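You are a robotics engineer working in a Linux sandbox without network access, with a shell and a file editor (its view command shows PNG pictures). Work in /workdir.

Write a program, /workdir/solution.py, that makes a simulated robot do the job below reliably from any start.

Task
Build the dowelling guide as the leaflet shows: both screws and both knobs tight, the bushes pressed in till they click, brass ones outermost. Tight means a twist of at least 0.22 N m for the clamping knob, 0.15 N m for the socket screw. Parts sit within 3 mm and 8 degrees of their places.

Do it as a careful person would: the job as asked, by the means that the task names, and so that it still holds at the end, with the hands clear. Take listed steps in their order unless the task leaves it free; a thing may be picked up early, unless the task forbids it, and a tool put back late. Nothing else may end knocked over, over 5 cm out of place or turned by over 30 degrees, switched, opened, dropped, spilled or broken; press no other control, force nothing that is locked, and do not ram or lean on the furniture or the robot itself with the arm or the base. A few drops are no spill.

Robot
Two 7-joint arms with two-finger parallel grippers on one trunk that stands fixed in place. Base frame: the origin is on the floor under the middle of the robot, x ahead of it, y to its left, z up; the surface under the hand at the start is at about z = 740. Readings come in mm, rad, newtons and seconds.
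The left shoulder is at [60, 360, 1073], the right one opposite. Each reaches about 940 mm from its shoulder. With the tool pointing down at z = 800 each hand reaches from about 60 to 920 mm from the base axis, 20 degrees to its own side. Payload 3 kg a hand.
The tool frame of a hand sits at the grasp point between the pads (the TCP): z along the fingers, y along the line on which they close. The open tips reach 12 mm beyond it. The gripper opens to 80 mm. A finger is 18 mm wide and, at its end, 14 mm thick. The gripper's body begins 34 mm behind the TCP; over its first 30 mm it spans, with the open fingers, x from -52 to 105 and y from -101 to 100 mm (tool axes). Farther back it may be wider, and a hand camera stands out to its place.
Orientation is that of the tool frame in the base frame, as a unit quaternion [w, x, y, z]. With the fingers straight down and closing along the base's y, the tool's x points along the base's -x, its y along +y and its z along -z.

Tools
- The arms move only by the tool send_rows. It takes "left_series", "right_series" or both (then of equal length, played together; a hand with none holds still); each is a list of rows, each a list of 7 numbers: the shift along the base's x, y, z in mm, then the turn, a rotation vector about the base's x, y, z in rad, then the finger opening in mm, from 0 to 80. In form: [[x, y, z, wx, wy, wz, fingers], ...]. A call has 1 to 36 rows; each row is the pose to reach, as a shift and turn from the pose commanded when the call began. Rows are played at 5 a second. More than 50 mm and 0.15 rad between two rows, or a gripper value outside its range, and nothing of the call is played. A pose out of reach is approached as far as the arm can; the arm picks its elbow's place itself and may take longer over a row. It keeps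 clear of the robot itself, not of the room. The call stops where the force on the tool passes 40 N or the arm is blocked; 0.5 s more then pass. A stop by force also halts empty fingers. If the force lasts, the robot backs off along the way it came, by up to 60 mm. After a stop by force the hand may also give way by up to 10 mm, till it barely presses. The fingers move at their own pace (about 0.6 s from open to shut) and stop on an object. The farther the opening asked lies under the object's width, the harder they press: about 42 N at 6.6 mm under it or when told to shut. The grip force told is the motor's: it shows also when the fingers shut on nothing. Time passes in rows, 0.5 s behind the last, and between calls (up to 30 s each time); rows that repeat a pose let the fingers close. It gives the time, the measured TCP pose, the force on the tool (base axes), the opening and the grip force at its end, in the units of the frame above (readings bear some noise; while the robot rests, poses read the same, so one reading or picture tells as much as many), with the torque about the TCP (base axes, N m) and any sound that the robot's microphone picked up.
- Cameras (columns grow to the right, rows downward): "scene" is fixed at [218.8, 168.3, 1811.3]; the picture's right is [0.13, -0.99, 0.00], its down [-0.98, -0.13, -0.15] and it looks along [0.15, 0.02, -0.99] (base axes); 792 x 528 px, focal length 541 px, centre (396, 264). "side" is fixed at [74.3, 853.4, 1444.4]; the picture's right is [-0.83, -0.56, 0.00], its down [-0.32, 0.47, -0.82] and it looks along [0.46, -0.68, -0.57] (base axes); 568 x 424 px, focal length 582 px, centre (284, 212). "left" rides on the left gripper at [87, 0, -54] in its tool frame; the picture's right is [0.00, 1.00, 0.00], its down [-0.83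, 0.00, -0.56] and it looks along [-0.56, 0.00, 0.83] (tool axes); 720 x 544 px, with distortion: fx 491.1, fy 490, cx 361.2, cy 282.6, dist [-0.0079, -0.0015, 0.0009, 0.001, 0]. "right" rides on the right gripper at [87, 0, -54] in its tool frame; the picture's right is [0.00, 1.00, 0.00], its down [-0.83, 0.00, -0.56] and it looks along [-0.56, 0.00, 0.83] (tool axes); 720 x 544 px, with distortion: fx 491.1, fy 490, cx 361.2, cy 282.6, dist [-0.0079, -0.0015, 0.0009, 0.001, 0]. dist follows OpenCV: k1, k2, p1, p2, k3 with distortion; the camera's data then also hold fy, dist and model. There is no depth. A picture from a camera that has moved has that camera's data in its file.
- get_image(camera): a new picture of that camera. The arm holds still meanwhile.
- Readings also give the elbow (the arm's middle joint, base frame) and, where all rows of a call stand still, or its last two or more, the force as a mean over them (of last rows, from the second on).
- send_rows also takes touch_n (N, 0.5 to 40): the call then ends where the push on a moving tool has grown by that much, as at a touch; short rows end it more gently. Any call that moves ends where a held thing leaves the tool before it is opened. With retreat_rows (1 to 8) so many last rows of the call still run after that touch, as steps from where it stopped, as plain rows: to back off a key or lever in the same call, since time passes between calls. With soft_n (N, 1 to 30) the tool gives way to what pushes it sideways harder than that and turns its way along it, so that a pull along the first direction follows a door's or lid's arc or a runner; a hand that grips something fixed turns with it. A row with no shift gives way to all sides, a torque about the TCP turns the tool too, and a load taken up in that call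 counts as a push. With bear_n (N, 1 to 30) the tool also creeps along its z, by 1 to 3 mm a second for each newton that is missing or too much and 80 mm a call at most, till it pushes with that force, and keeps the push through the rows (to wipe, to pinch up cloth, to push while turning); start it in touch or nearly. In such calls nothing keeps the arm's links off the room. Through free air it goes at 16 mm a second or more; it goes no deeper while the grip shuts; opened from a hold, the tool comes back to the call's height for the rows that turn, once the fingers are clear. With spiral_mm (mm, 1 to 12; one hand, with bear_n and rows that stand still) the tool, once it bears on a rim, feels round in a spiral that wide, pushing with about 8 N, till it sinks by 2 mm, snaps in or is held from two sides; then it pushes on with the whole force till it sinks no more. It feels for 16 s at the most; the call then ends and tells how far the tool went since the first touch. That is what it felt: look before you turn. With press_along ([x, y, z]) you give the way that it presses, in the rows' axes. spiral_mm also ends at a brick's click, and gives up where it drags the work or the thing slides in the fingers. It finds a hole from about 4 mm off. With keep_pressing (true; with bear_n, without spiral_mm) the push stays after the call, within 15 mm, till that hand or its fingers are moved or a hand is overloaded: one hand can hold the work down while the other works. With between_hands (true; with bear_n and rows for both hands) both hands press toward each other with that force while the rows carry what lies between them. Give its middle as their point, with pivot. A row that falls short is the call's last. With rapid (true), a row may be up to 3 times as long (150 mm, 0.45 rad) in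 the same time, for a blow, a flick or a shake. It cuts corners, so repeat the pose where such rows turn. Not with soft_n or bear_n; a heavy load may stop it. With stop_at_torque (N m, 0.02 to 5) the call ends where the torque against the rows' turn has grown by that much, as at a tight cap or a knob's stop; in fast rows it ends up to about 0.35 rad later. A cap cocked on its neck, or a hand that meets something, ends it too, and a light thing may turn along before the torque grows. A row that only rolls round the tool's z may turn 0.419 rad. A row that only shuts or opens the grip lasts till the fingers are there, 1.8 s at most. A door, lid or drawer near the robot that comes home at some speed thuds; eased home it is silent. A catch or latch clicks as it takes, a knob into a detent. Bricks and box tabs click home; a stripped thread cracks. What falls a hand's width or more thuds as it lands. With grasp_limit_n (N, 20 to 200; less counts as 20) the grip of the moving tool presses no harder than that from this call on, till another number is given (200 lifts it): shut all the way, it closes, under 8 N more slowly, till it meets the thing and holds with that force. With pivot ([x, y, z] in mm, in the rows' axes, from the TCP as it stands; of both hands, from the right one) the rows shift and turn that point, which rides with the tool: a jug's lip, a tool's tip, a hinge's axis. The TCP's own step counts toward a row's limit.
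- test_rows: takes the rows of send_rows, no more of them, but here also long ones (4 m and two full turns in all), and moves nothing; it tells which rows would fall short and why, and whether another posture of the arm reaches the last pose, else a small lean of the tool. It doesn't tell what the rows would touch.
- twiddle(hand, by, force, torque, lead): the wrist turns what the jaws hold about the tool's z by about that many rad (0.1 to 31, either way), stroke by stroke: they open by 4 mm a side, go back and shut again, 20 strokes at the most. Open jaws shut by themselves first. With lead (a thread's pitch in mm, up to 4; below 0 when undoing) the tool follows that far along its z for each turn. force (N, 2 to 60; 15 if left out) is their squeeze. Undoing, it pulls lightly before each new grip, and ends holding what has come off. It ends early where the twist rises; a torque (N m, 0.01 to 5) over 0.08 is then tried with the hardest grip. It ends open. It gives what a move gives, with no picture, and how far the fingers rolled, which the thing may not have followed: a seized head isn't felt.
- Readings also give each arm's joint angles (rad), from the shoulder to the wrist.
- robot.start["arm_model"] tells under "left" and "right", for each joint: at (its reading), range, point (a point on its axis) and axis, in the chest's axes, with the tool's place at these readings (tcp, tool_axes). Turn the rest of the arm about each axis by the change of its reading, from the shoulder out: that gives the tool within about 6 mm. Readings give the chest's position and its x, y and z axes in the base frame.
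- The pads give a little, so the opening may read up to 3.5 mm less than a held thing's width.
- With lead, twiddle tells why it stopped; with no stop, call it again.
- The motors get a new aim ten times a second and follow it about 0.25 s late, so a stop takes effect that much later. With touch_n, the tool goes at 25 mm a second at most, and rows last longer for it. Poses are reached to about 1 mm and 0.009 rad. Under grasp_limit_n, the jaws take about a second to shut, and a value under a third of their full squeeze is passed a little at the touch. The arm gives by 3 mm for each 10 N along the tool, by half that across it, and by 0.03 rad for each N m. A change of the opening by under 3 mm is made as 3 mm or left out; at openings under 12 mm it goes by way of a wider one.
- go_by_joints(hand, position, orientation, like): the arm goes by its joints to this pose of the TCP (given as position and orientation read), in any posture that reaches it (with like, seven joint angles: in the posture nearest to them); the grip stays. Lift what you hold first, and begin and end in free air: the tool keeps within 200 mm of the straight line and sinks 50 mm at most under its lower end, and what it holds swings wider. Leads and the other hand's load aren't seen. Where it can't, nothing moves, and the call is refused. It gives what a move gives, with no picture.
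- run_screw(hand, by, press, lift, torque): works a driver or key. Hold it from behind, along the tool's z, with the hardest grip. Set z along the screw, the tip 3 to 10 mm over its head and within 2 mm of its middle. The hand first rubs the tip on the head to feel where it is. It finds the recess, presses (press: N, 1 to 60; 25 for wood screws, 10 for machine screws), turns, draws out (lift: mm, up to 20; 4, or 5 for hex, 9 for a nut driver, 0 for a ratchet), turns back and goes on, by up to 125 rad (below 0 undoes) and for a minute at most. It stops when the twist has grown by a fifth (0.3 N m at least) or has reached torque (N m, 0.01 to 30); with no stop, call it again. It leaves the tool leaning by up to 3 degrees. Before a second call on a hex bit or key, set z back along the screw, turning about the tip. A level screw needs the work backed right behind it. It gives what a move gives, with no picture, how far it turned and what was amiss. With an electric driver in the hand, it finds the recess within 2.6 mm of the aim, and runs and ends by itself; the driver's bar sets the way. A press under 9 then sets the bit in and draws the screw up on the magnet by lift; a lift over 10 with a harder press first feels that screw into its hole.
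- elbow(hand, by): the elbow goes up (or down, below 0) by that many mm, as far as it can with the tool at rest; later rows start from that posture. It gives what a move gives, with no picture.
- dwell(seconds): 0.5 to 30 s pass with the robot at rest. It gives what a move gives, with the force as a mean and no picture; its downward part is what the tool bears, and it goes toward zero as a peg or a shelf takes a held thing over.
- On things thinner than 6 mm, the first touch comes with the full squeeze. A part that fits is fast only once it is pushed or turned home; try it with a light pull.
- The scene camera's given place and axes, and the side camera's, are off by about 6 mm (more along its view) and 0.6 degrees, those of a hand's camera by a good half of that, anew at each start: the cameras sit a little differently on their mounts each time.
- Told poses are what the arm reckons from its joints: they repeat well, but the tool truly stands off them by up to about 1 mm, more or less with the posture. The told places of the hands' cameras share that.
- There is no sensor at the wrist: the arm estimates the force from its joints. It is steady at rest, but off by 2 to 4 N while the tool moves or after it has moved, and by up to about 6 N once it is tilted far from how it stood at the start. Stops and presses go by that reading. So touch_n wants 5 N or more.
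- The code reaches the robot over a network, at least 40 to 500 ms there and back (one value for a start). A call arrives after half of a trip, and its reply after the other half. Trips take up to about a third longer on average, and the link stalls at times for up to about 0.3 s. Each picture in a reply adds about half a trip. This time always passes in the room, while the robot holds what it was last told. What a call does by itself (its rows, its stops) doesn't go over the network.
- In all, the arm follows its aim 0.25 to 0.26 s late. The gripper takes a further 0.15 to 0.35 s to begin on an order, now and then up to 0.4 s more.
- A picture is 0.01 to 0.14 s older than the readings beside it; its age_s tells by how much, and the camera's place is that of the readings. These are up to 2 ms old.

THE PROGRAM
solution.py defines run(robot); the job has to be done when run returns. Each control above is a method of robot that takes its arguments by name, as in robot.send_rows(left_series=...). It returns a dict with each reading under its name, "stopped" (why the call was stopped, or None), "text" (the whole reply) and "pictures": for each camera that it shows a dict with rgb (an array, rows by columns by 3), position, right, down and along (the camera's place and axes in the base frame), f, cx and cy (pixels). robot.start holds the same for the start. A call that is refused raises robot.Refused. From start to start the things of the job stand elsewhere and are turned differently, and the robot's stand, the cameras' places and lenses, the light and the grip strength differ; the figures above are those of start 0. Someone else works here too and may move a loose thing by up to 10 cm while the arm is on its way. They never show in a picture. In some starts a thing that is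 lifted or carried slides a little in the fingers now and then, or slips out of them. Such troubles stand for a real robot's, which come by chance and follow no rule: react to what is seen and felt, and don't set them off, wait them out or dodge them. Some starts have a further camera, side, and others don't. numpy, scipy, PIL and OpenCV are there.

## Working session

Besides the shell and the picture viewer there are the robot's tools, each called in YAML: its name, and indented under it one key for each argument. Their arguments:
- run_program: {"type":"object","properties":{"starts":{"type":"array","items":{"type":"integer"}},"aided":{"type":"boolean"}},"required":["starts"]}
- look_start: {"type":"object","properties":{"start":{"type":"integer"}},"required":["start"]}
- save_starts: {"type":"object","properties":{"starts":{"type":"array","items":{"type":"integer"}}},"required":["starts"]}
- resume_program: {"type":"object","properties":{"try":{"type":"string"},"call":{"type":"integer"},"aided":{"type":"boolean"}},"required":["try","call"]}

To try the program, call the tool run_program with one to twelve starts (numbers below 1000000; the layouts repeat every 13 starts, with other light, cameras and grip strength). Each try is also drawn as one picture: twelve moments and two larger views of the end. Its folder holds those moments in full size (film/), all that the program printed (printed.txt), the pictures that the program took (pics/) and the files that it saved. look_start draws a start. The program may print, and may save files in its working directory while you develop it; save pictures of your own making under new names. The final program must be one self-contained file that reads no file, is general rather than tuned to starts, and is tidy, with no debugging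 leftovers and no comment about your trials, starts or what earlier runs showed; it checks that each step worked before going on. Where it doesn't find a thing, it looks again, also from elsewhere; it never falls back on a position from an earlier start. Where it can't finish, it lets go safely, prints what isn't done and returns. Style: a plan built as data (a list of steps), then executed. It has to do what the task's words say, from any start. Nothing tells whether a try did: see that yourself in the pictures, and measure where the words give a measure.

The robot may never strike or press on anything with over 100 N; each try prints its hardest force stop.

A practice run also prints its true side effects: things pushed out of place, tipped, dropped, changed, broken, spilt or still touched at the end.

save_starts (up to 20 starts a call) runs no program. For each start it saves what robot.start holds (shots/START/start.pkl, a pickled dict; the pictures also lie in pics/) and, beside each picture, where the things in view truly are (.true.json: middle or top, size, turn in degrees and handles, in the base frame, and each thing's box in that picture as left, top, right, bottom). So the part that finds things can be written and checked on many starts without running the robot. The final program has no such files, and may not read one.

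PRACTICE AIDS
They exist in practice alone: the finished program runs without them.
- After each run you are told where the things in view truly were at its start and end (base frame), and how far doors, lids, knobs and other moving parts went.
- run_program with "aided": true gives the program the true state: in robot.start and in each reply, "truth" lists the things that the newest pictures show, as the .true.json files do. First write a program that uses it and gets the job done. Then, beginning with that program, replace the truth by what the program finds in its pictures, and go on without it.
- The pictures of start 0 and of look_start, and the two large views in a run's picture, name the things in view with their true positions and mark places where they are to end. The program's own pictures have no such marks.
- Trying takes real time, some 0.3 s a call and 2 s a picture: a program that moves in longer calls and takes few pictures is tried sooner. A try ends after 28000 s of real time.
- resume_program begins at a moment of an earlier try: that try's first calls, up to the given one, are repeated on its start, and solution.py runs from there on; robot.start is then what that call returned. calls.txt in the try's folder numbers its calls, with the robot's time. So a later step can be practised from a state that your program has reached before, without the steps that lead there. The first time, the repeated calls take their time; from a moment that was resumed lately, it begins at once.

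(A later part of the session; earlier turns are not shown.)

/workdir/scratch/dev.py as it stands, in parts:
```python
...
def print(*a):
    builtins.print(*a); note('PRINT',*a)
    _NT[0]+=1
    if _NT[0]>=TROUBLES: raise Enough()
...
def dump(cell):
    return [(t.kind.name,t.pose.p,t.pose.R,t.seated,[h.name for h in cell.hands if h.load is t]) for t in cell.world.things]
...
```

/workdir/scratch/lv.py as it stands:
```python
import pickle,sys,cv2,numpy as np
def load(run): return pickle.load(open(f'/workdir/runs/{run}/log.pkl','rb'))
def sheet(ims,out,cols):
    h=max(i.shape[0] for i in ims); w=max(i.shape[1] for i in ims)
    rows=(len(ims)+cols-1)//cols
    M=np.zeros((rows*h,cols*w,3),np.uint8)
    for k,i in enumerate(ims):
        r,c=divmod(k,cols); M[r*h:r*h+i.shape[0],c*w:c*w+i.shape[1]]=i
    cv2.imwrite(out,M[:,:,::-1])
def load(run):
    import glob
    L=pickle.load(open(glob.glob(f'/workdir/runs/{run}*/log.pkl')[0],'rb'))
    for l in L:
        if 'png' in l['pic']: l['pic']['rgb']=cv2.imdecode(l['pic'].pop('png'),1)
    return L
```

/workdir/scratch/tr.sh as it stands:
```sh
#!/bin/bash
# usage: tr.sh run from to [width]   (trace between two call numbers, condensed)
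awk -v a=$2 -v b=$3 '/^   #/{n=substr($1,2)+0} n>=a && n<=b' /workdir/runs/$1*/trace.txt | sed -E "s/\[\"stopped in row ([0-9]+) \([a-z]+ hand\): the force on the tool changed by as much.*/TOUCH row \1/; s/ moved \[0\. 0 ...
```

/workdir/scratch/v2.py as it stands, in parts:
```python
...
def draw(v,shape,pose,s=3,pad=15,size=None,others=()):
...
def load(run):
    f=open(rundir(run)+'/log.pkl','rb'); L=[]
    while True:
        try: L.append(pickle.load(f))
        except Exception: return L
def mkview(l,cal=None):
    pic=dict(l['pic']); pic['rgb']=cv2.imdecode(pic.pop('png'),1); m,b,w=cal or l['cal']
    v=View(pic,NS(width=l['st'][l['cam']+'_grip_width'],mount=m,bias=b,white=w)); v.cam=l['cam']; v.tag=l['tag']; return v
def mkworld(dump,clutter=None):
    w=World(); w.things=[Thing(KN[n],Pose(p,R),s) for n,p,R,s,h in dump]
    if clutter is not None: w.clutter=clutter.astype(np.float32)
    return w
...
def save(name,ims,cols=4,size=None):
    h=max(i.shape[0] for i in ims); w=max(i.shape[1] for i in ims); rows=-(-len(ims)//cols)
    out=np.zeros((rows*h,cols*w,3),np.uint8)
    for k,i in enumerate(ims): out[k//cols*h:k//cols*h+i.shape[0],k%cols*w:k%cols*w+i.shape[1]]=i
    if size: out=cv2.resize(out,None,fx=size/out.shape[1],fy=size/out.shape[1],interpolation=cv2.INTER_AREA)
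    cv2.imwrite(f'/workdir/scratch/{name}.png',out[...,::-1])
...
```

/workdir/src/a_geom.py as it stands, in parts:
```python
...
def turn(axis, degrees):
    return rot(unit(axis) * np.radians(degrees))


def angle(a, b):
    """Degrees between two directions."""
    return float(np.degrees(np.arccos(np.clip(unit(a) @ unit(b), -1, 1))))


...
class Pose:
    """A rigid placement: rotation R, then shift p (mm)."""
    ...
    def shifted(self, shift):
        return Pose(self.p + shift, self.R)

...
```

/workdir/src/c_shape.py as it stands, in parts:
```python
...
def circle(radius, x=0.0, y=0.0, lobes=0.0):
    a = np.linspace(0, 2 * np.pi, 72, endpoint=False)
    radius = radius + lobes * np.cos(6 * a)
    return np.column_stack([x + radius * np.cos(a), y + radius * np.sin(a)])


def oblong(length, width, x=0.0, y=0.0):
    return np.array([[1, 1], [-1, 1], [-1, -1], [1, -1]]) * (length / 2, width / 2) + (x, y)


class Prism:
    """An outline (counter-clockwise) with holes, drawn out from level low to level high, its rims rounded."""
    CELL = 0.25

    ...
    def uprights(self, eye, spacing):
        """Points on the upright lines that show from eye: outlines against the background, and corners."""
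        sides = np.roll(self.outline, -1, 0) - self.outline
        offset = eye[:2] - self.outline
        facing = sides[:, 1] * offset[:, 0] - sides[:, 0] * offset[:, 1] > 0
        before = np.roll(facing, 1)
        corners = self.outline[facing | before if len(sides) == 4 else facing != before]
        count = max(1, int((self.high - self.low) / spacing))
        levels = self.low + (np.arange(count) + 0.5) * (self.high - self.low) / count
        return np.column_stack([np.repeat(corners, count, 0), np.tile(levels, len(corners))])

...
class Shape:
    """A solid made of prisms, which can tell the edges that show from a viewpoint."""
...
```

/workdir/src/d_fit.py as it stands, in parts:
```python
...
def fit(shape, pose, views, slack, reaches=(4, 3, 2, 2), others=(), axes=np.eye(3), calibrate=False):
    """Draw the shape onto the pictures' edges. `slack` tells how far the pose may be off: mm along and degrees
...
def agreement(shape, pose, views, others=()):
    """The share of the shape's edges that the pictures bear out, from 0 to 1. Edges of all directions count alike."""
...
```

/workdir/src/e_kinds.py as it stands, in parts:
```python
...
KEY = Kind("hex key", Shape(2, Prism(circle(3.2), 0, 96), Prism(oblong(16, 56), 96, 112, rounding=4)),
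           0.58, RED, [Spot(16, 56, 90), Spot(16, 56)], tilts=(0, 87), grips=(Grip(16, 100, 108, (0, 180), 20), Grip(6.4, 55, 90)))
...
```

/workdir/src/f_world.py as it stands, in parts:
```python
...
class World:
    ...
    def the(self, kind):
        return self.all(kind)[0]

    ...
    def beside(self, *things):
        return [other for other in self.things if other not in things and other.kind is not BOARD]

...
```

```bash
cd /workdir; scratch/tr.sh 023_start33 74 330 150 | grep -E "plan_pick|set_aside|inspect|hand_over|plan_put|refit_load|STEP|PRINT" | head -70; scratch/tr.sh 023_start31 130 184 170 | grep -v pic | tail -42
```

```text
inspect True screw [671.8  62.5 745.4] yaw 37.5 tilt 88.2 err[ 0.8  0.5 -0.6] yaw -77.0 tilt 89 moved [-0.1  0.  -0.7] [0.98]
plan_pick NONE  cpu 2.6
plan_pick cost 92.0 left p[687.9  66.7 756.6] lean 2 yaw 15 held[-10.7   0.   33. ] psi 90 w 13 o 25  cpu 3.6
refit_load screw [672.3  62.3 795.3] yaw 49.9 tilt 88.9 err[ 1.3  0.3 -0.7] yaw -77.0 tilt 89 grasp [17.1 -0.4 10.8] rot 90.4  [1.03]
plan_put NONE
set_aside
plan_pick NONE  cpu 2.5
plan_pick cost 38.7 left p[609.7 188.  765.8] lean 2 yaw -30 held[-9.4  0.  10.7] psi 83 w 8 o 20  cpu 2.0
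inspect True screw [614.6 185.3 756.6] yaw -12.8 tilt 81.9 err[ 0.6  0.3 -0.4] yaw -148.0 tilt 82 moved [-0.5  0.4 -0.4] [1.07]
plan_pick NONE  cpu 2.5
plan_pick cost 48.2 left p[610.8 186.9 767.2] lean 3 yaw -31 held[-11.    0.   13.5] psi 83 w 8 o 16  cpu 2.2
refit_load screw [614.6 184.2 809.7] yaw -14.7 tilt 80.5 err[0.6 1.2 2.7] yaw -142.0 tilt 82 grasp [-3.6  0.1  7.5] rot 81.0  [0.59, 0.18, 0.61, 0.16]
plan_put NONE
   #111 pic 43 left hand_over
refit_load screw [439.2   5.6 937.6] yaw -89.4 tilt 43.5 err[ 1.2  3.6 -0.4] yaw 113.0 tilt 42 grasp [-1.2  0.4  8.6] rot 83.8  [0.68, 0.99]
   #119 pic 44 right hand_over
refit_load screw [439.7   5.  938.2] yaw -89.2 tilt 41.8 err[-0.3  3.   0.2] yaw 113.0 tilt 42 grasp [ 0.3 -0.5 22.1] rot 2.0  [0.99]
hand_over cost 7.8 right p[441.3 -10.2 954.4] lean 44 yaw 92 held[ 0.   0.  39.2] psi 0 w 13 o 23  [0.68, 0.99, 0.99]
plan_put cost 2.6 right p[558.6  19.3 814.1] lean 2 yaw 60 held[ 0.4 -0.5 38.1] psi 2 w 13 o 25
plan_put cost 2.6 right p[558.6  19.3 814.1] lean 2 yaw 60 held[ 0.4 -0.5 38.1] psi 2 w 13 o 25
refit_load screw [559.4  18.9 869.4] yaw -119.9 tilt 0.3 err[ 0.4  1.9 -0.6] yaw 77.0 tilt 0 grasp [ 0.5 -0.3 21.6] rot 1.8  [1.07]
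refit_load screw [558.8  19.6 815.1] yaw -119.9 tilt 1.0 err[ 0.8  1.6 -0.9] yaw 77.0 tilt 0 grasp [ 0.6 -0.3 21. ] rot 1.1  [1.08]
STEP 3 set a screw in the bar call 129 t 262.4 real 463
plan_pick cost 61.5 left p[604.3 -40.1 768.2] lean 7 yaw -74 held[-11.9   3.2  11.1] psi 83 w 8 o 17  cpu 1.3
inspect True screw [604.7 -46.7 756.8] yaw -87.3 tilt 81.6 err[ 0.7  0.3 -0.2] yaw 45.0 tilt 82 moved [-0.3  0.1  0.1] [1.09]
plan_pick NONE  cpu 2.5
plan_pick cost 107.4 left p[604.4 -41.5 769.6] lean 13 yaw -57 held[-11.9   3.2  19.5] psi 83 w 13 o 18  cpu 2.7
inspect True screw [600.7 -41.4 756.8] yaw -51.4 tilt 82.2 err[ 0.7  0.6 -0.2] yaw 43.0 tilt 82 moved [-0.4  0.2 -0.4] [1.03]
plan_pick NONE  cpu 2.6
plan_pick cost 96.2 left p[608.8 -36.5 770.1] lean 4 yaw -54 held[-11.1   0.   29.5] psi 83 w 13 o 18  cpu 3.5
inspect True screw [600.6 -27.7 756.8] yaw -71.5 tilt 82.1 err[ 0.6  0.3 -0.2] yaw 30.0 tilt 82 moved [-0.5  0.  -0.4] [1.15]
plan_pick cost 95.9 left p[608.1 -36.8 769.6] lean 3 yaw -53 held[-11.1   0.   29.5] psi 83 w 13 o 18  cpu 3.3
refit_load screw [600.1 -27.9 807.3] yaw -73.5 tilt 82.3 err[ 0.1  0.1 -0.7] yaw 28.0 tilt 82 grasp [12.1 -0.1 12.4] rot 82.5  [0.99]
plan_put NONE
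set_aside
plan_pick cost 84.8 right p[605.6 -48.4 765. ] lean 2 yaw 150 held[-7.1  0.  28.9] psi 83 w 13 o 21  cpu 2.9
inspect True screw [615.6 -55.7 756.2] yaw 158.3 tilt 81.9 err[-0.4  0.3 -0.8] yaw -129.0 tilt 82 moved [-0.4 -1.1 -0.4] [1.11]
plan_pick cost 87.6 right p[603.4 -48.2 766.1] lean 1 yaw 149 held[-7.8  0.  31.5] psi 83 w 13 o 21  cpu 2.8
refit_load screw [616.4 -55.6 806.1] yaw 158.6 tilt 82.4 err[ 0.4  0.4 -0.9] yaw -130.0 tilt 82 grasp [14.6 -0.5  9.9] rot 82.8  [1.16]
plan_put NONE
set_aside
plan_pick cost 86.2 right p[605.1 -49.  765.7] lean 1 yaw 150 held[-8.1  0.  29.1] psi 83 w 13 o 21  cpu 3.1
inspect True screw [615.6 -54.9 756.4] yaw 165.0 tilt 81.8 err[-0.4  0.1 -0.6] yaw -129.0 tilt 82 moved [-0.   0.2  0.1] [1.12]
plan_pick cost 84.0 right p[604.7 -48.  766.7] lean 7 yaw 150 held[-8.3  0.  30.2] psi 75 w 13 o 25  cpu 3.0
refit_load screw [616.2 -54.6 805.6] yaw 167.0 tilt 82.0 err[ 0.2  0.4 -0.4] yaw -130.0 tilt 82 grasp [11.2 -0.5 12.4] rot 75.0  [1.06]
plan_put NONE
set_aside
plan_pick cost 86.2 right p[605.4 -48.6 765.7] lean 2 yaw 149 held[-8.1  0.  29.1] psi 83 w 13 o 21  cpu 3.0
inspect True screw [616.1 -54.8 756.6] yaw 163.5 tilt 82.1 err[ 0.1  0.2 -0.4] yaw -129.0 tilt 82 moved [0.3 0.  0.3] [1.08]
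plan_pick cost 84.0 right p[605.3 -47.8 766.8] lean 7 yaw 149 held[-8.3  0.  30.2] psi 75 w 13 o 25  cpu 3.8
refit_load screw [616.3 -54.6 806.5] yaw 163.9 tilt 82.5 err[ 0.3  0.4 -0.5] yaw -130.0 tilt 82 grasp [11.4 -0.6 11.7] rot 75.0  [1.16]
plan_put NONE
set_aside
plan_pick cost 88.7 right p[605.2 -49.3 765.2] lean 1 yaw 150 held[-7.1  0.  28.9] psi 83 w 13 o 18  cpu 3.6
inspect True screw [615.6 -54.8 756.2] yaw 179.9 tilt 82.4 err[-0.4  0.2 -0.8] yaw -129.0 tilt 82 moved [-0.1  0.6 -0.6] [1.08]
plan_pick cost 86.8 right p[603.6 -46.8 766.9] lean 4 yaw 150 held[-8.8  0.  31.7] psi 83 w 13 o 25  cpu 3.1
refit_load screw [615.2 -54.3 806.5] yaw 177.5 tilt 81.7 err[-0.8  0.7 -1.5] yaw -130.0 tilt 82 grasp [13.8 -0.7 10.4] rot 82.0  [1.05]
plan_put NONE
set_aside
plan_pick cost 86.1 right p[605.6 -48.9 765.7] lean 1 yaw 150 held[-8.1  0.  29.1] psi 83 w 13 o 21  cpu 2.7
   #151 272.0 r 11  p[454.5, -167.2, 808.8] F[-0.1, 0.0, 0.6] T-0.01 w20.0 
refit True screw [ 459.3 -170.   757. ] yaw -46.2 tilt 81.4 err[-0.7 -0.  -0. ] yaw -179.0 tilt 82 moved [-0.  -0.2  0. ] [1.17]
   #153 273.6 r 3  p[455.7, -168.0, 795.8] F[1.1, -0.5, -0.3] T0.08 w20.0 
   #154 275.7 r 7 t7 p[456.2, -166.5, 767.4] F[0.1, -0.3, 0.7] T0.05 w20.0 
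   #155 276.8 r 1  p[456.6, -166.9, 767.4] F[-0.8, -0.7, 0.6] T-0.04 w4.9 
   #156 278.9 r 7  p[456.2, -166.9, 816.8] F[1.2, -1.3, -0.1] T-0.02 w4.9 
refit_load screw [ 459.  -169.9  806.8] yaw -46.4 tilt 82.8 err[ 0.   0.1 -0.2] yaw -178.0 tilt 82 grasp [-4.4 -0.  10.1] rot 83.5  [0.86]
plan_put NONE
   #158 285.9 r 29  p[439.2, -12.9, 944.5] F[-0.9, -0.6, 0.3] T-0.07 w4.9 
refit_load screw [439.7  -2.2 940.2] yaw 89.8 tilt 40.5 err[ 0.7 -0.2  0.2] yaw -73.0 tilt 41 grasp [-4.4  0.   9.8] rot 82.6  [0.48, 0.06, 0.0, 0.11]
   #160 290.8 l 19  p[448.2, 108.6, 1069.4] F[-1.7, 0.5, -1.6] T0.0 w22.1 
   #161 293.4 l 10  p[442.7, 30.0, 976.7] F[-1.2, 0.6, 1.0] T0.06 w22.1 
   #162 295.5 l 7 t7 p[440.8, 11.9, 956.0] F[-1.1, -0.6, 1.5] T0.03 w22.1 
   #163 296.8 l 1  p[440.5, 11.9, 956.0] F[-3.5, -0.6, 2.2] T0.11 w12.0 
   #164 298.1 r 1  p[439.4, -12.8, 945.2] F[0.2, -0.4, 1.2] T0.02 w17.9 
   #165 300.9 r 10  p[440.6, -113.6, 1055.9] F[-0.3, -0.4, 0.6] T-0.1 w17.9 
   #166 305.2 r 18  p[359.3, -470.8, 1000.3] F[0.0, 0.0, 0.9] T-0.11 w17.9 
refit_load screw [440.   -2.2 940.4] yaw 89.9 tilt 41.7 err[-0.  -0.2 -0.6] yaw -73.0 tilt 41 grasp [ 0.3  0.6 20.4] rot 0.8  [1.01]
hand_over cost 2.2 left p[440.7  10.9 955.6] lean 41 yaw -91 held[ 0.   0.  36.2] psi 0 w 13 o 23  [0.48, 0.06, 0.0, 0.11, 1.01]
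plan_put cost 2.0 left p[558.   18.4 812.4] lean 1 yaw -105 held[-0.6  0.5 36.4] psi 1 w 13 o 25
plan_put cost 2.0 left p[558.   18.4 812.4] lean 1 yaw -105 held[-0.6  0.5 36.4] psi 1 w 13 o 25
   #168 308.1 l 9  p[558.3, 19.2, 889.1] F[-0.4, -1.2, 0.8] T0.06 w12.0 
refit_load screw [557.8  19.  868.3] yaw 74.8 tilt 0.2 err[-0.2  0.   0.3] yaw -92.0 tilt 1 grasp [ 0.2 -0.2 20.7] rot 1.0  [1.09]
refit True base [531.   65.4 788. ] yaw -0.3 tilt 0.0 err[-0.   0.4 -0. ] yaw -90.0 tilt 0 moved [-0.   0.3  0. ] [0.68, 0.68]
refit True stop bar [558.5  65.5 784. ] yaw 179.7 tilt 0.0 err[-0.5  0.5 -0. ] yaw -90.0 tilt 0 moved [-0.3  0.4 -0. ] [1.3]
   #170 310.8 l 8  p[558.8, 20.0, 834.7] F[-0.5, 0.0, 2.1] T-0.07 w12.0 
refit_load screw [558.9  19.6 814.1] yaw 74.8 tilt 0.3 err[-0.1 -0.4  0.1] yaw -92.0 tilt 1 grasp [ 0.2  0.3 20.6] rot 0.8  [1.08]
refit True base [531.3  65.3 788. ] yaw -0.1 tilt 0.0 err[ 0.3  0.3 -0. ] yaw -90.0 tilt 0 moved [ 0.3 -0.1  0. ] [0.93]
refit True stop bar [558.7  65.7 784. ] yaw 179.7 tilt 0.0 err[-0.3  0.7 -0. ] yaw -90.0 tilt 0 moved [-0.   0.2 -0. ] [1.25]
   #172 312.2 l 2  p[558.5, 20.1, 835.0] F[0.2, -1.0, 0.5] T-0.08 w12.0 
   #173 314.4 l 7 t7 p[558.3, 19.3, 811.0] F[0.0, -0.6, 2.0] T0.0 w12.0 TOUCH row 7
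   #174 315.5 l 2 t7 p[558.4, 19.3, 811.0] F[-1.3, -2.9, 4.4] T0.0 w12.0 
   #175 316.8 l 1  p[558.3, 20.0, 809.4] F[-0.4, -0.4, 2.5] T-0.01 w25.0 
   #176 318.5 l 5  p[558.5, 20.3, 854.6] F[1.0, -1.6, -1.1] T-0.07 w25.0 
refit True base [530.8  48.4 788. ] yaw -0.1 tilt 0.0 err[  0.8 -16.6  -0. ] yaw -90.0 tilt 0 moved [ -0.4 -16.8   0. ] [0.71, 0.82]
refit False screw [558.    2.8 791. ] yaw 74.7 tilt 0.0 err[  0.  -16.2  -0. ] yaw -91.0 tilt 0 [0.05, 0.19]
   #178 320.2 l 2  p[558.5, 20.6, 867.6] F[-0.3, -1.1, 0.7] T-0.08 w25.0 
   #179 324.5 l 18  p[562.1, 4.9, 903.9] F[0.2, -0.8, 1.0] T-0.05 w29.9 
   #181 328.5 l 15  p[559.3, -0.6, 904.6] F[1.7, -1.0, 1.5] T-0.02 w29.9 
   #183 332.6 l 15  p[554.2, 3.4, 904.1] F[1.2, -0.4, 1.4] T-0.1 w29.9 
inspect True screw [558.8  18.1 790.1] yaw 128.7 tilt 4.4 err[ 0.8 -0.9 -0.9] yaw -91.0 tilt 0 moved [ 0.7 15.3 -0.9] [0.0, 0.06, 0.35, 0.93, 1.01, 1.08] cpu 1.6
PRINT set a screw in the bar: the socket screw does not sit in its place
```

```bash
cd /workdir; cat > scratch/j1.py <<'E'
exec(open('/workdir/scratch/v2.py').read())
for run in sys.argv[1:]:
    L=load(run); last=None; print(run)
    for k,l in enumerate(L):
        st=l['st']; h=l['cam']; q=np.degrees(st[h+'_joint angles']); w,x,y,z=st[h+'_orientation']; R=Rotation.from_quat([x,y,z,w]).as_matrix()
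        o='left' if h=='right' else 'right'
        if l['tag']!=last and k>25: print(k,l['n'],h[0],l['tag'][:8].ljust(8),np.round(st[h+'_position']).astype(int),f'lean {angle(R[:,2],-Z):3.0f}',q.round().astype(int),'elb',np.round(st[h+'_elbow']).astype(int),'| other',np.degrees(st[o+'_joint angles']).round().astype(int))
        last=l['tag']
E
python3 scratch/j1.py 023_start30 023_start29 | cut -c1-190; python3 scratch/j1.py 023_start38 | head -24
```

```text
023_start30
28 59 r pick     [641 -48 811] lean   0 [  7  43  23 100 -23  42 -11] elb [ 324 -294 1254] | other [-25 -37   5 164   4  53 -23]
30 66 r aim_at   [559 -84 871] lean   0 [ -5  25  34 122 -22  39 -46] elb [ 259 -331 1331] | other [-25 -37   5 164   4  53 -23]
32 75 r confirm  [559 -84 838] lean   0 [ -4  29  32 122 -27  35 -43] elb [ 277 -330 1315] | other [-25 -37   5 164   4  53 -23]
33 78 r close_vi [ 668 -141  861] lean   4 [ -17   40   40  106  -39   45 -120] elb [ 315 -381 1276] | other [-25 -37   5 164   4  53 -23]
36 87 r pick     [ 687 -144  797] lean  10 [ 6 47 14 91 -7 53 28] elb [ 341 -309 1232] | other [-25 -37   5 164   4  53 -23]
38 100 r close_vi [ 628 -127  872] lean   4 [ -18   34   43  114  -37   43 -120] elb [ 294 -377 1300] | other [-25 -37   5 164   4  53 -23]
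41 106 r pick     [ 640 -127  808] lean   1 [ -17   46   41  107  -44   45 -133] elb [ 334 -385 1248] | other [-25 -37   5 164   4  53 -23]
43 119 r photogra [ 418  -54 1016] lean  22 [-66 -14 101 120  16  81  -3] elb [  95 -240 1375] | other [-25 -37   5 164   4  53 -23]
59 152 r close_vi [ 417 -247  869] lean   4 [ -14   -6   33  163    3   19 -145] elb [ 104 -324 1395] | other [-26 -37   6 164   5  52 -24]
62 158 r pick     [ 418 -252  808] lean   2 [-26  11  35 159 -34  12 -19] elb [ 194 -372 1370] | other [-26 -37   6 164   5  52 -24]
64 165 r hand_ove [440 -12 945] lean  41 [  -6    3   45  142   76   30 -114] elb [ 138 -309 1386] | other [-26 -37   6 164   5  52 -24]
66 175 l aim_at   [558 -39 891] lean   2 [ 44  28  -6 107   2  45 -81] elb [ 224  211 1313] | other [-55 -44  36 163  29  59 -43]
68 183 l confirm  [559 -39 856] lean   2 [ 43  32  -4 107   1  41 -81] elb [ 237  203 1298] | other [-55 -44  36 163  29  59 -43]
69 186 r close_vi [ 539 -229  869] lean   4 [ -33   16   46  139  -29   29 -123] elb [ 212 -388 1361] | other [  4 -40 -25 164 -20  55  -5]
72 200 r photogra [ 368  -75 1012] lean  22 [-98  18 135 142   9  59  63] elb [ 112 -411 1391] | other [  3 -40 -25 164 -20  55  -5]
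88 233 r close_vi [ 534 -225  869] lean   4 [-65  56  81 135 -74  61 -96] elb [ 249 -570 1237] | other [  6 -41 -28 164 -22  56  -3]
91 246 r photogra [ 435  -69 1012] lean  22 [-88  -1 120 125  17  72  36] elb [ 130 -311 1388] | other [  6 -41 -28 164 -22  56  -3]
107 279 r close_vi [ 529 -218  869] lean   4 [-65  56  81 136 -74  59 -97] elb [ 249 -567 1241] | other [  6 -41 -27 164 -21  56  -4]
110 285 r pick     [ 516 -233  809] lean  23 [ -55   41   54  140 -101   15   45] elb [ 253 -522 1281] | other [  6 -41 -27 164 -21  56  -4]
112 298 r close_vi [ 417 -263  870] lean   4 [  49   19  -38  131 -162  -32   18] elb [ 206 -269 1351] | other [  5 -41 -27 164 -21  56  -4]
023_start29
28 58 l pick     [575 115 811] lean   0 [  5  30  19 122 -18  31 -52] elb [ 282  313 1308] | other [-18 -37  -2 164  -2  52 -19]
30 65 l aim_at   [510 117 872] lean   1 [  2  14  25 136 -10  31 -54] elb [ 208  319 1361] | other [-18 -37  -2 164  -2  52 -19]
32 73 l confirm  [510 116 838] lean   2 [  3  19  23 136 -14  26 -51] elb [ 233  317 1347] | other [-18 -37  -2 164  -2  52 -19]
33 76 l close_vi [648 148 858] lean   4 [ 17  30   2 109   3  43  52] elb [ 279  288 1304] | other [-18 -37  -2 164  -2  52 -19]
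36 85 l pick     [616 158 790] lean  38 [ -22   44   35  115 -145   10  -72] elb [ 325  415 1255] | other [-18 -37  -2 164  -2  52 -19]
38 93 l hand_ove [447  14 950] lean  61 [-53  52  82 141  20  25  62] elb [ 279  518 1256] | other [-18 -37  -2 164  -2  52 -19]
023_start38
28 59 r pick     [674 -84 812] lean   0 [  5  44  21  97 -22  43 -53] elb [ 331 -305 1247] | other [-21 -36   1 164   1  53 -20]
30 66 r aim_at   [609 -85 872] lean   0 [  2  29  25 113 -18  42 -52] elb [ 278 -316 1312] | other [-21 -36   1 164   1  53 -20]
32 73 r confirm  [609 -85 837] lean   0 [  4  33  24 112 -20  39 -51] elb [ 294 -312 1296] | other [-21 -36   1 164   1  53 -20]
33 76 r close_vi [ 430 -140  870] lean   4 [ -19    4   48  153  -14   22 -133] elb [ 151 -326 1385] | other [-21 -36   1 164   1  53 -20]
36 82 r pick     [ 433 -149  809] lean   3 [ -5  16  30 149 -17  19  -8] elb [ 219 -333 1357] | other [-21 -36   1 164   1  53 -20]
38 89 r hand_ove [439 -11 945] lean  42 [ -11    3   50  142   76   30 -115] elb [ 137 -311 1386] | other [-21 -36   1 164   1  53 -20]
40 99 l aim_at   [609 -38 888] lean   0 [ 49  36 -16  96  12  50 -62] elb [ 239  185 1283] | other [-57 -46  39 163  32  60 -45]
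42 106 l confirm  [609 -38 853] lean   1 [ 50  40 -16  96  12  48 -61] elb [ 247  175 1266] | other [-57 -46  39 163  32  60 -45]
43 109 r close_vi [ 364 -161  866] lean   4 [ -11   -9   49  165   13   18 -152] elb [  77 -300 1394] | other [ 15 -44 -37 162 -29  59   3]
46 116 r pick     [ 374 -164  808] lean   3 [ -14   11   36  160  -40   11 -104] elb [ 195 -343 1370] | other [ 15 -44 -37 162 -29  59   3]
48 123 r hand_ove [438 -14 945] lean  52 [  -7    3   43  142   90   39 -127] elb [ 143 -314 1385] | other [ 15 -44 -37 162 -29  59   3]
50 140 r photogra [ 466  -54 1016] lean  22 [-78 -28 105 111  25  86 -13] elb [ 102 -177 1341] | other [ 50 -82 -63 157 -62  93  30]
66 172 l pick     [502  85 826] lean   0 [ 51  22 -18 133  15  27 -54] elb [ 198  229 1338] | other [-55 -45  37 163  29  58 -43]
68 179 l aim_at   [ 608 -130  885] lean   1 [ 47  45  -7  79   6  56 -81] elb [ 259  159 1237] | other [-55 -45  37 163  29  58 -43]
70 187 l confirm  [ 609 -130  850] lean   1 [ 48  49  -8  78   6  53 -81] elb [ 264  152 1221] | other [-55 -45  37 163  29  58 -43]
71 190 r pick     [ 680 -274  901] lean   0 [-36  37  49 108 -35  52 -60] elb [ 284 -447 1295] | other [ 10 -42 -32 163 -25  57   0]
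73 197 r aim_at   [607 -37 961] lean   0 [-17  34  55 104 -33  59 -39] elb [ 288 -360 1307] | other [ 10 -42 -32 163 -25  57   0]
75 203 r drive    [609 -37 939] lean   2 [ -7  31  43 104 -27  56 -43] elb [ 282 -331 1311] | other [ 10 -42 -32 163 -25  57  -1]
76 205 r aim_at   [608 -37 963] lean   2 [ -8  29  44 104 -25  58 -44] elb [ 272 -331 1320] | other [ 10 -42 -32 163 -25  57  -1]
79 213 r drive    [609 -36 938] lean   2 [  5  27  29 105 -18  53 -17] elb [ 266 -303 1320] | other [ 10 -42 -32 163 -25  57  -1]
80 215 r aim_at   [608 -36 963] lean   2 [  0  27  35 103 -19  58 -47] elb [ 263 -313 1325] | other [ 10 -42 -32 163 -25  57  -1]
82 221 r drive    [605 -35 938] lean   2 [  6  26  27 106 -17  53 -42] elb [ 260 -299 1324] | other [ 10 -42 -32 163 -25  56  -1]
83 223 r aim_at   [608 -36 962] lean   2 [  5  25  29 104 -16  57 -49] elb [ 255 -303 1328] | other [ 10 -42 -32 163 -25  56  -1]
```

```bash
cd /workdir; scratch/tr.sh 023_start37 240 300 170 | grep -v "photograph" | grep -v " 1[0-9]  p\| [0-9]  p" | head -60
```

```text
   #241 pic 82 right drive
refit True base [481.8  65.2 788. ] yaw -0.0 tilt 0.0 err[ 0.8  0.2 -0. ] yaw -90.0 tilt 0 moved [0.9 0.9 0. ] [0.83]
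refit True stop bar [509.1  65.5 784. ] yaw -0.3 tilt 0.0 err[ 0.1  0.5 -0. ] yaw 90.0 tilt 0 moved [-0.7 -0.1  0. ] [1.19]
PRINT tighten a screw: the screw does not go tight
plan_put cost 1.1 right p[ 580.7 -124.4  865.1] lean 0 yaw 91 held[ -0.    0.6 110.1] psi 0 w 17 o 29
plan_put cost 1.1 right p[ 580.7 -124.4  865.1] lean 0 yaw 91 held[ -0.    0.6 110.1] psi 0 w 17 o 29
   #242 775.1 r 26  p[581.4, -124.8, 963.7] F[1.2, 2.2, -0.2] T-0.05 w15.9 
   #243 pic 83 right aim_at
refit_load hex key [ 581.3 -125.8  910.4] yaw 0.9 tilt 0.9 err[ 0.3  1.2 -4.6] yaw -89.0 tilt 1 grasp [ 0.6 -0.4 53.3] rot 0.5  [0.99]
refit True stand [ 516.3 -125.1  763. ] yaw -90.1 tilt 0.0  moved [ 0.5 -0.1 -0. ] [1.04]
   #245 pic 84 right aim_at
refit_load hex key [ 581.1 -124.4  834.7] yaw 0.3 tilt 0.8 err[ 0.1  0.6 -4.3] yaw -90.0 tilt 2 grasp [ 0.7 -0.6 53.3] rot 0.8  [0.75, 0.67, 0.61, 0.4]
refit True stand [ 516.1 -124.8  763. ] yaw -90.1 tilt 0.0  moved [-0.2  0.3 -0. ] [1.0]
   #247 781.2 r 7 t7 p[579.8, -123.9, 879.1] F[3.2, 2.7, 0.3] T0.08 w15.9 TOUCH row 4
   #248 782.4 r 5 t7 p[579.6, -123.7, 879.1] F[1.8, 1.2, 1.5] T-0.1 w15.9 TOUCH row 2
   #249 788.3 r 3 {'bear_n': 10, 'spiral_mm': 3, 'press_along': [0, 0, -1]} p[578.4, -121.2, 859.0] F[2.6, 1.3, 0.3] T0.09 w15.9 ['the right tool went since the first tou
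   #252 pic 85 right confirm
refit True stand [ 513.3 -125.2  763. ] yaw -90.5 tilt 0.0  moved [-2.8 -0.4 -0. ] [1.01]
refit True hex key [ 577.  -124.7  810. ] yaw -1.0 tilt 0.0 err[-1.  -0.7 -0. ] yaw -90.0 tilt 2 moved [-1.3  1.1 -0. ] [0.86]
   #254 pic 86 right close_views
   #256 pic 87 right close_views
   #258 pic 88 right close_views
inspect True hex key [ 577.7 -123.9  808.6] yaw -0.3 tilt 2.2 err[-0.3  0.1 -1.4] yaw -90.0 tilt 2 moved [ 0.7  0.8 -1.4] [0.96]
PRINT tighten a screw: the hex key does not sit in its place
survey 
      work board [439.8  64.8 746. ] yaw 179.9 tilt 0.0 
      stand [ 513.3 -125.2  763. ] yaw -90.5 tilt 0.0 
      washer rest [519.9 249.8 759. ] yaw 89.9 tilt 0.0 
      guide plate [381.7  64.7 757. ] yaw 179.9 tilt 0.0 err[-0.3 -0.3  0. ] yaw -90.0 tilt 0
      stop bar [508.4  65.1 784. ] yaw -0.4 tilt 0.0 err[-0.6  0.1 -0. ] yaw 90.0 tilt 0
      hex key [ 577.7 -123.9  808.6] yaw -0.3 tilt 2.2 
      knob [ 304.5 -157.   765. ] yaw 28.8 tilt 0.0 err[-0.5 -0.   0. ] yaw -31.0 tilt 0
      knob [346.1 296.7 765. ] yaw 14.2 tilt 0.0 err[ 0.1 -0.3 -0. ] yaw 134.0 tilt 0
      brass bush [568.6 206.7 761.9] yaw -1.2 tilt 0.0 err[-0.4 -0.3 -0.1] yaw 21.0 tilt 0
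      washer [547.8 249.5 767. ] yaw -0.4 tilt 0.0 err[-0.2 -0.5 -0. ] yaw -90.0 tilt 0
      washer [491.7 249.7 767. ] yaw 1.9 tilt 0.0 err[-0.3 -0.3 -0. ] yaw -90.0 tilt 0
      steel bush [ 382.4 -115.3  761.9] yaw 0.3 tilt 0.0 err[-0.6 -0.3 -0.1] yaw -98.0 tilt 0
      steel bush [512.5 201.4 761.9] yaw -1.9 tilt 0.0 err[-0.5 -0.6 -0.1] yaw 28.0 tilt 0
      screw [508.7 111.1 785.2] yaw -0.4 tilt 0.0 err[-0.3  0.1  0.2] yaw 156.0 tilt 0
      screw [509.5  18.5 791. ] yaw -45.5 tilt 0.0 err[ 0.5 -0.5 -0. ] yaw 150.0 tilt 0
      spacer [251.7  49.9 753.8] yaw 38.5 tilt 7.7 err[-0.3 -0.1 -0.2] yaw -141.0 tilt 8
      spacer [261.  -65.1 757.6] yaw 31.9 tilt 23.0 err[ 0.  -0.1 -0.4] yaw -63.0 tilt 23
      brass bush [262.  327.1 749.2] yaw 92.5 tilt 73.7 err[-0.   0.1  0.2] yaw 7.0 tilt 73
      base [481.1  64.9 788. ] yaw -0.1 tilt 0.0 err[ 0.1 -0.1 -0. ] yaw -90.0 tilt 0  [0.97, 0.99, 1.09, 0.94, 0.94, 0.59] cpu 4.7
plan_pick cost 5.7 right p[ 576.6 -122.3  860.3] lean 2 yaw 90 held[  0.    0.  107.7] psi 0 w 16 o 28
   #293 856.1 r 24  p[572.5, -120.5, 969.1] F[2.9, 1.4, -0.5] T-0.09 w30.0 
   #294 pic 105 right close_views
   #296 pic 106 right close_views
   #298 pic 107 right close_views
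inspect True hex key [ 578.  -124.   808.7] yaw -0.4 tilt 2.5 err[ 0.  -0.  -1.3] yaw -90.0 tilt 2 moved [ 0.3 -0.1  0. ] [0.96]
plan_pick cost 5.8 right p[ 576.7 -122.2  860.3] lean 2 yaw 90 held[  0.    0.  107.7] psi 0 w 16 o 28
   #300 pic 108 right pick
refit False hex key [ 578.  -124.   808.7] yaw -0.4 tilt 2.5 err[ 0.  -0.  -1.3] yaw -90.0 tilt 2 [0.63, 0.63]
PRINT tighten a screw: the hex key is no longer where it was
ENOUGH
```

```bash
cd /workdir; python3 scratch/sh.py 023_start37:83 023_start37:84 023_start37:86:key 023_start37:87:key 023_start37:88:key 023_start37:108:key 023_start28:62 023_start28:64; grep -n " pic .*aim_at" runs/023_start28/trace.txt | head -12 | tr '\n' ' '; grep -h "key" runs/023_start28/pics/*.json 2>/dev/null | head -2; python3 - <<'E'
import json,glob
for f in glob.glob('/workdir/shots/0/pics/*.true.json')[:1]:
    for t in json.load(open(f)):
        if 'key' in str(t)[:80] or 'stand' in str(t)[:80]: print(t)
E
```

```text
94:   #66 pic 30 right aim_at 98:   #68 pic 31 right aim_at 173:   #120 pic 45 left aim_at 178:   #122 pic 46 left aim_at 260:   #179 pic 63 left aim_at 265:   #181 pic 64 left aim_at 300:   #203 pic 71 right aim_at 305:   #205 pic 72 right aim_at 318:   #211 pic 74 right aim_at 323:   #213 pic 75 right aim_at 336:   #219 pic 77 right aim_at 341:   #221 pic 78 right aim_at 
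```

View /workdir/scratch/o.png

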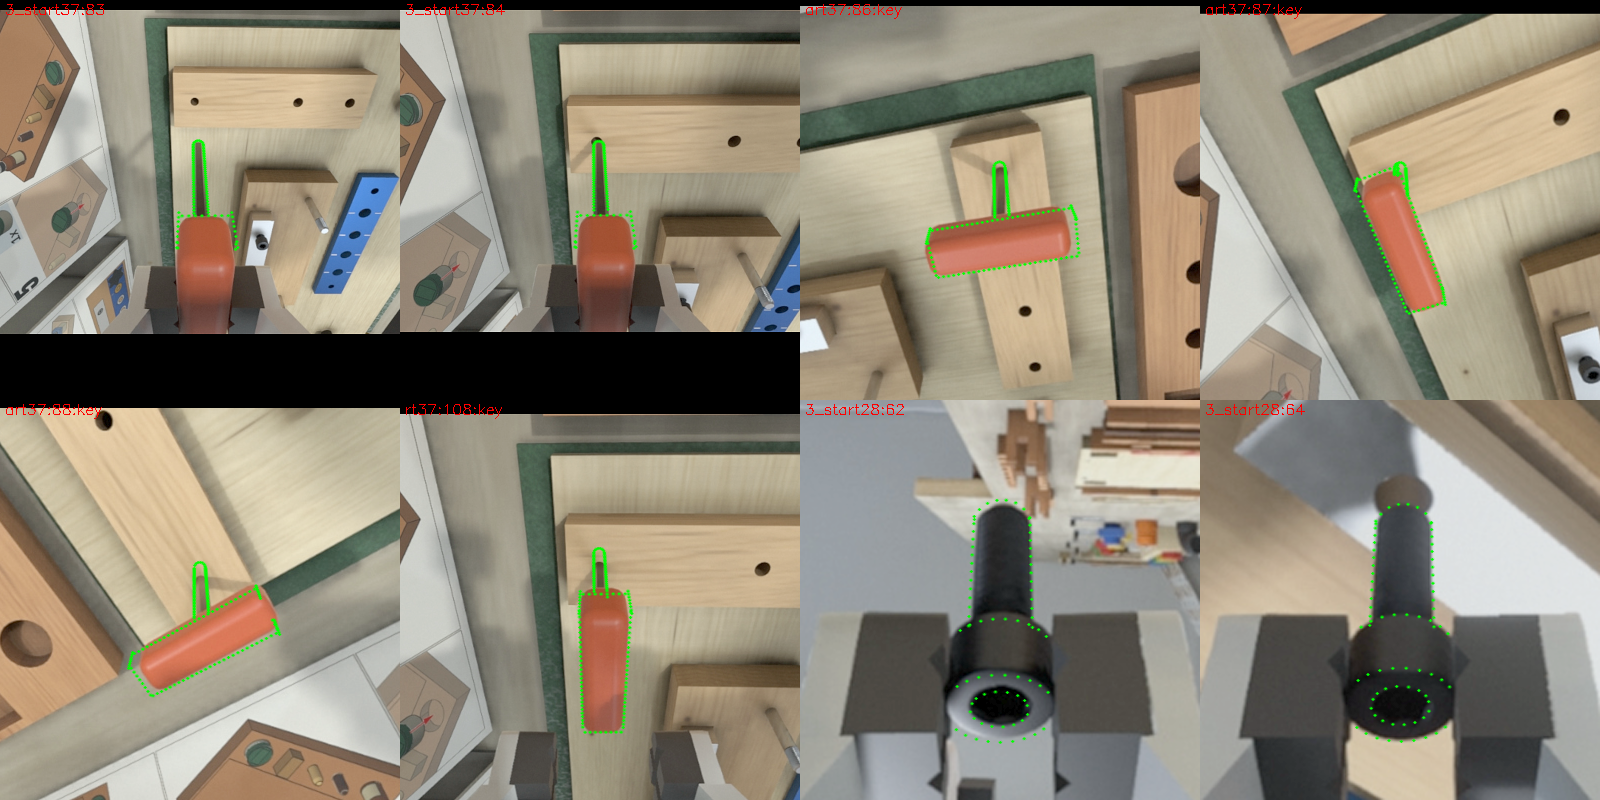

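```bash
cd /workdir; python3 - <<'E'
import re
p='src/c_shape.py'; s=open(p).read()
s=s.replace('''def oblong(length, width, x=0.0, y=0.0):
    return np.array([[1, 1], [-1, 1], [-1, -1], [1, -1]]) * (length / 2, width / 2) + (x, y)
''','''def oblong(length, width, x=0.0, y=0.0):
    return np.array([[1, 1], [-1, 1], [-1, -1], [1, -1]]) * (length / 2, width / 2) + (x, y)


def rounded(length, width, radius):
    return np.repeat(oblong(length - 2 * radius, width - 2 * radius), 18, 0) + circle(radius)
''')
s=s.replace('''        count = max(1, int((self.high - self.low) / spacing))
        levels = self.low + (np.arange(count) + 0.5) * (self.high - self.low) / count
''','''        height = self.high - self.low - 2 * self.rounding
        count = max(1, int(height / spacing))
        levels = self.low + self.rounding + (np.arange(count) + 0.5) * height / count
''')
open(p,'w').write(s)
E
cat > scratch/k1.py <<'E'
exec(open('/workdir/scratch/v2.py').read())
sets=[]; held=[]
for s in (28,35,37,38):
    L=load(f'023_start{s}')
    for k,l in enumerate(L):
        W=l['world']
        key=[w for w in W if w[0]=='hex key']
        if not key: continue
        tr=[t for t in l['truth'] or [] if 'hex key' in t['name']]
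        if key[0][4] and tr: held.append((s,k,mkview(l),Pose(*key[0][1:3]),tr[0],mkworld(W)))
        if l['tag']=='close_views' and L[k-1]['tag']!='close_views' and np.linalg.norm(np.array(l['st'][l['cam']+'_position'])[:2]-key[0][1][:2])<30 and not key[0][4]:
            sets.append((s,k,[mkview(m) for m in L[k:k+3]],Pose(*key[0][1:3]),tr[0],mkworld(W)))
pickle.dump(1,open('/dev/null','wb'))
print(len(sets),len(held))
for r,ln,w,lo,hi,sr in ((4,56,16,96,112,3.2),(3,56,16,96,112,3.2),(5,56,16,96,112,3.2),(4,56,16,96,112,3.0),(4,56,16,96,112,3.4),(4,56,16,98,112,3.2),(4,56,16,94,112,3.2),(4,55,16,96,112,3.2),(4,57,16,96,112,3.2),(3.5,56,16,96,112,3.2),(4.5,56,16,96,112,3.2)):
    sh=Shape(2,Prism(circle(sr),0,lo),Prism(rounded(w,ln,r),lo,hi,rounding=r)); out=[]
    for s,k,V,pose,tr,W in sets:
        o=W.beside(W.the(KEY)); p=fit(sh,pose,V,(3,3,3,3,3,10),(6,4,3,2),o); out.append([agreement(sh,p,V,o),*(p(56*Z)-tr['centre'])])
    out2=[]
    for s,k,v,pose,tr,W in held:
        p=fit(sh,pose,[v],(0.5,0.2,3,0.5,3,0.3),(14,10,6,4,3,3),axes=v.tool.R); out2.append([agreement(sh,p,[v]),*(v.tool.R.T@(p(56*Z)-tr['centre']))])
    print((r,ln,w,lo,hi,sr),np.mean(out,0),np.std(out,0),'held',np.mean(out2,0),np.std(out2,0))
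E
python3 scratch/k1.py
```

```text
4 94
(4, 56, 16, 96, 112, 3.2) [ 0.66 -0.2   0.13 -1.56] [0.01 0.14 0.1  0.2 ] held [ 0.58 -1.39  0.05  4.03] [0.09 0.82 0.44 2.28]
(3, 56, 16, 96, 112, 3.2) [ 0.69 -0.13  0.12 -2.55] [0.02 0.15 0.12 0.12] held [ 0.57 -1.4   0.04  3.85] [0.08 0.86 0.44 2.3 ]
(5, 56, 16, 96, 112, 3.2) [ 0.65 -0.13  0.13 -0.69] [0.03 0.14 0.09 0.11] held [ 0.67 -1.31  0.05  4.3 ] [0.14 0.8  0.46 2.09]
(4, 56, 16, 96, 112, 3.0) [ 0.64 -0.22  0.15 -1.57] [0.01 0.19 0.05 0.2 ] held [ 0.52 -1.65  0.19  4.51] [0.09 0.82 0.51 2.27]
(4, 56, 16, 96, 112, 3.4) [ 0.66 -0.07  0.11 -1.55] [0.01 0.12 0.22 0.21] held [ 0.68 -1.43  0.06  3.96] [0.08 0.74 0.45 2.1 ]
(4, 56, 16, 98, 112, 3.2) [ 0.64 -0.14  0.12 -1.51] [0.02 0.14 0.11 0.16] held [ 0.56 -1.35  0.05  4.5 ] [0.09 0.85 0.45 2.87]
(4, 56, 16, 94, 112, 3.2) [ 0.77 -0.12  0.12 -1.83] [0.02 0.15 0.11 0.09] held [ 0.6  -1.41  0.05  3.57] [0.09 0.79 0.44 1.8 ]
(4, 55, 16, 96, 112, 3.2) [ 0.65 -0.18  0.12 -1.44] [0.02 0.14 0.06 0.22] held [ 0.6  -1.38  0.06  4.3 ] [0.1  0.8  0.44 2.25]
(4, 57, 16, 96, 112, 3.2) [ 0.62 -0.15  0.05 -1.72] [0.04 0.15 0.12 0.12] held [ 0.59 -1.42  0.05  3.89] [0.09 0.84 0.45 2.26]
(3.5, 56, 16, 96, 112, 3.2) [ 0.67 -0.16  0.12 -2.  ] [0.02 0.13 0.12 0.19] held [ 0.57 -1.38  0.05  3.74] [0.09 0.85 0.45 2.48]
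(4.5, 56, 16, 96, 112, 3.2) [ 0.66 -0.15  0.13 -1.14] [0.02 0.14 0.1  0.15] held [ 0.63 -1.35  0.05  4.29] [0.12 0.8  0.44 2.09]
```

```bash
cd /workdir; python3 - <<'E'
s=open('scratch/k1.py').read()
s=s[:s.index('for r,ln,w')]+'''
def mk(r,ln,w,lo,hi,sr,tip): return Shape(2,Prism(circle(sr),tip,lo),Prism(rounded(w,ln,r),lo,hi,rounding=r))
first=[h for h in held if h[2].tag=='pick']; print(len(first))
def score(P,verbose=False):
    sh=mk(*P); a=[]; b=[]
    for s,k,V,pose,tr,W in sets:
        o=W.beside(W.the(KEY)); p=Pose(np.array(tr['centre'])-56*Z,turn(Z,pose.yaw)); p=fit(sh,p,V,(1,1,0.01,0.3,0.3,3),(4,3,2),o); a.append(agreement(sh,p,V,o))
    for s,k,v,pose,tr,W in first:
        p=pose.shifted((tr['centre'][2]-pose(56*Z)[2])*Z); p=fit(sh,p,[v],(0.3,0.3,0.2,0.5,0.5,0.5),(8,6,4,3,3),axes=v.tool.R); b.append(agreement(sh,p,[v]))
    if verbose: print(np.round(a,2),np.round(b,2))
    return np.mean(a)+np.mean(b)
P=np.array([4.5,56,16,94,112,3.4,0.]); best=score(P)
for step in (1,0.5,0.25):
    for rep in range(3):
        imp=False
        for i in range(7):
            for d in (1,-1):
                while True:
                    Q=P.copy(); Q[i]+=d*step*(0.3 if i==5 else 1); sc=score(Q)
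                    if sc>best+0.002: P,best,imp=Q,sc,True
                    else: break
        print(step,P,best)
        if not imp: break
score(P,True)
sh=mk(*P); ims=[]
for s,k,V,pose,tr,W in sets[:1]:
    p=Pose(np.array(tr['centre'])-56*Z,turn(Z,pose.yaw)); ims+=[draw(v,sh,p,size=500) for v in V]
for s,k,v,pose,tr,W in first[:3]:
    p=pose.shifted((tr['centre'][2]-pose(56*Z)[2])*Z); ims.append(draw(v,sh,fit(sh,p,[v],(0.3,0.3,0.2,0.5,0.5,0.5),(8,6,4,3,3),axes=v.tool.R),size=500))
save('o',ims,3)
'''
open('scratch/k2.py','w').write(s)
E
python3 scratch/k2.py
```

```text
4 94
5
1 [  5.5  56.   16.   95.  112.    3.4  -1. ] 1.1630221989163725
1 [  5.5  56.   16.   96.  112.    3.4  -1. ] 1.1653108093949052
1 [  5.5  56.   16.   96.  112.    3.4  -1. ] 1.1653108093949052
0.5 [  5.5  56.   16.   96.  112.    3.4  -1. ] 1.1653108093949052
0.25 [  5.75  56.    16.    96.   112.     3.4   -1.  ] 1.1689459537328732
0.25 [  5.75  56.    16.    96.   112.     3.4   -1.  ] 1.1689459537328732
[0.6  0.66 0.62 0.62] [0.56 0.57 0.56 0.58 0.44]
```

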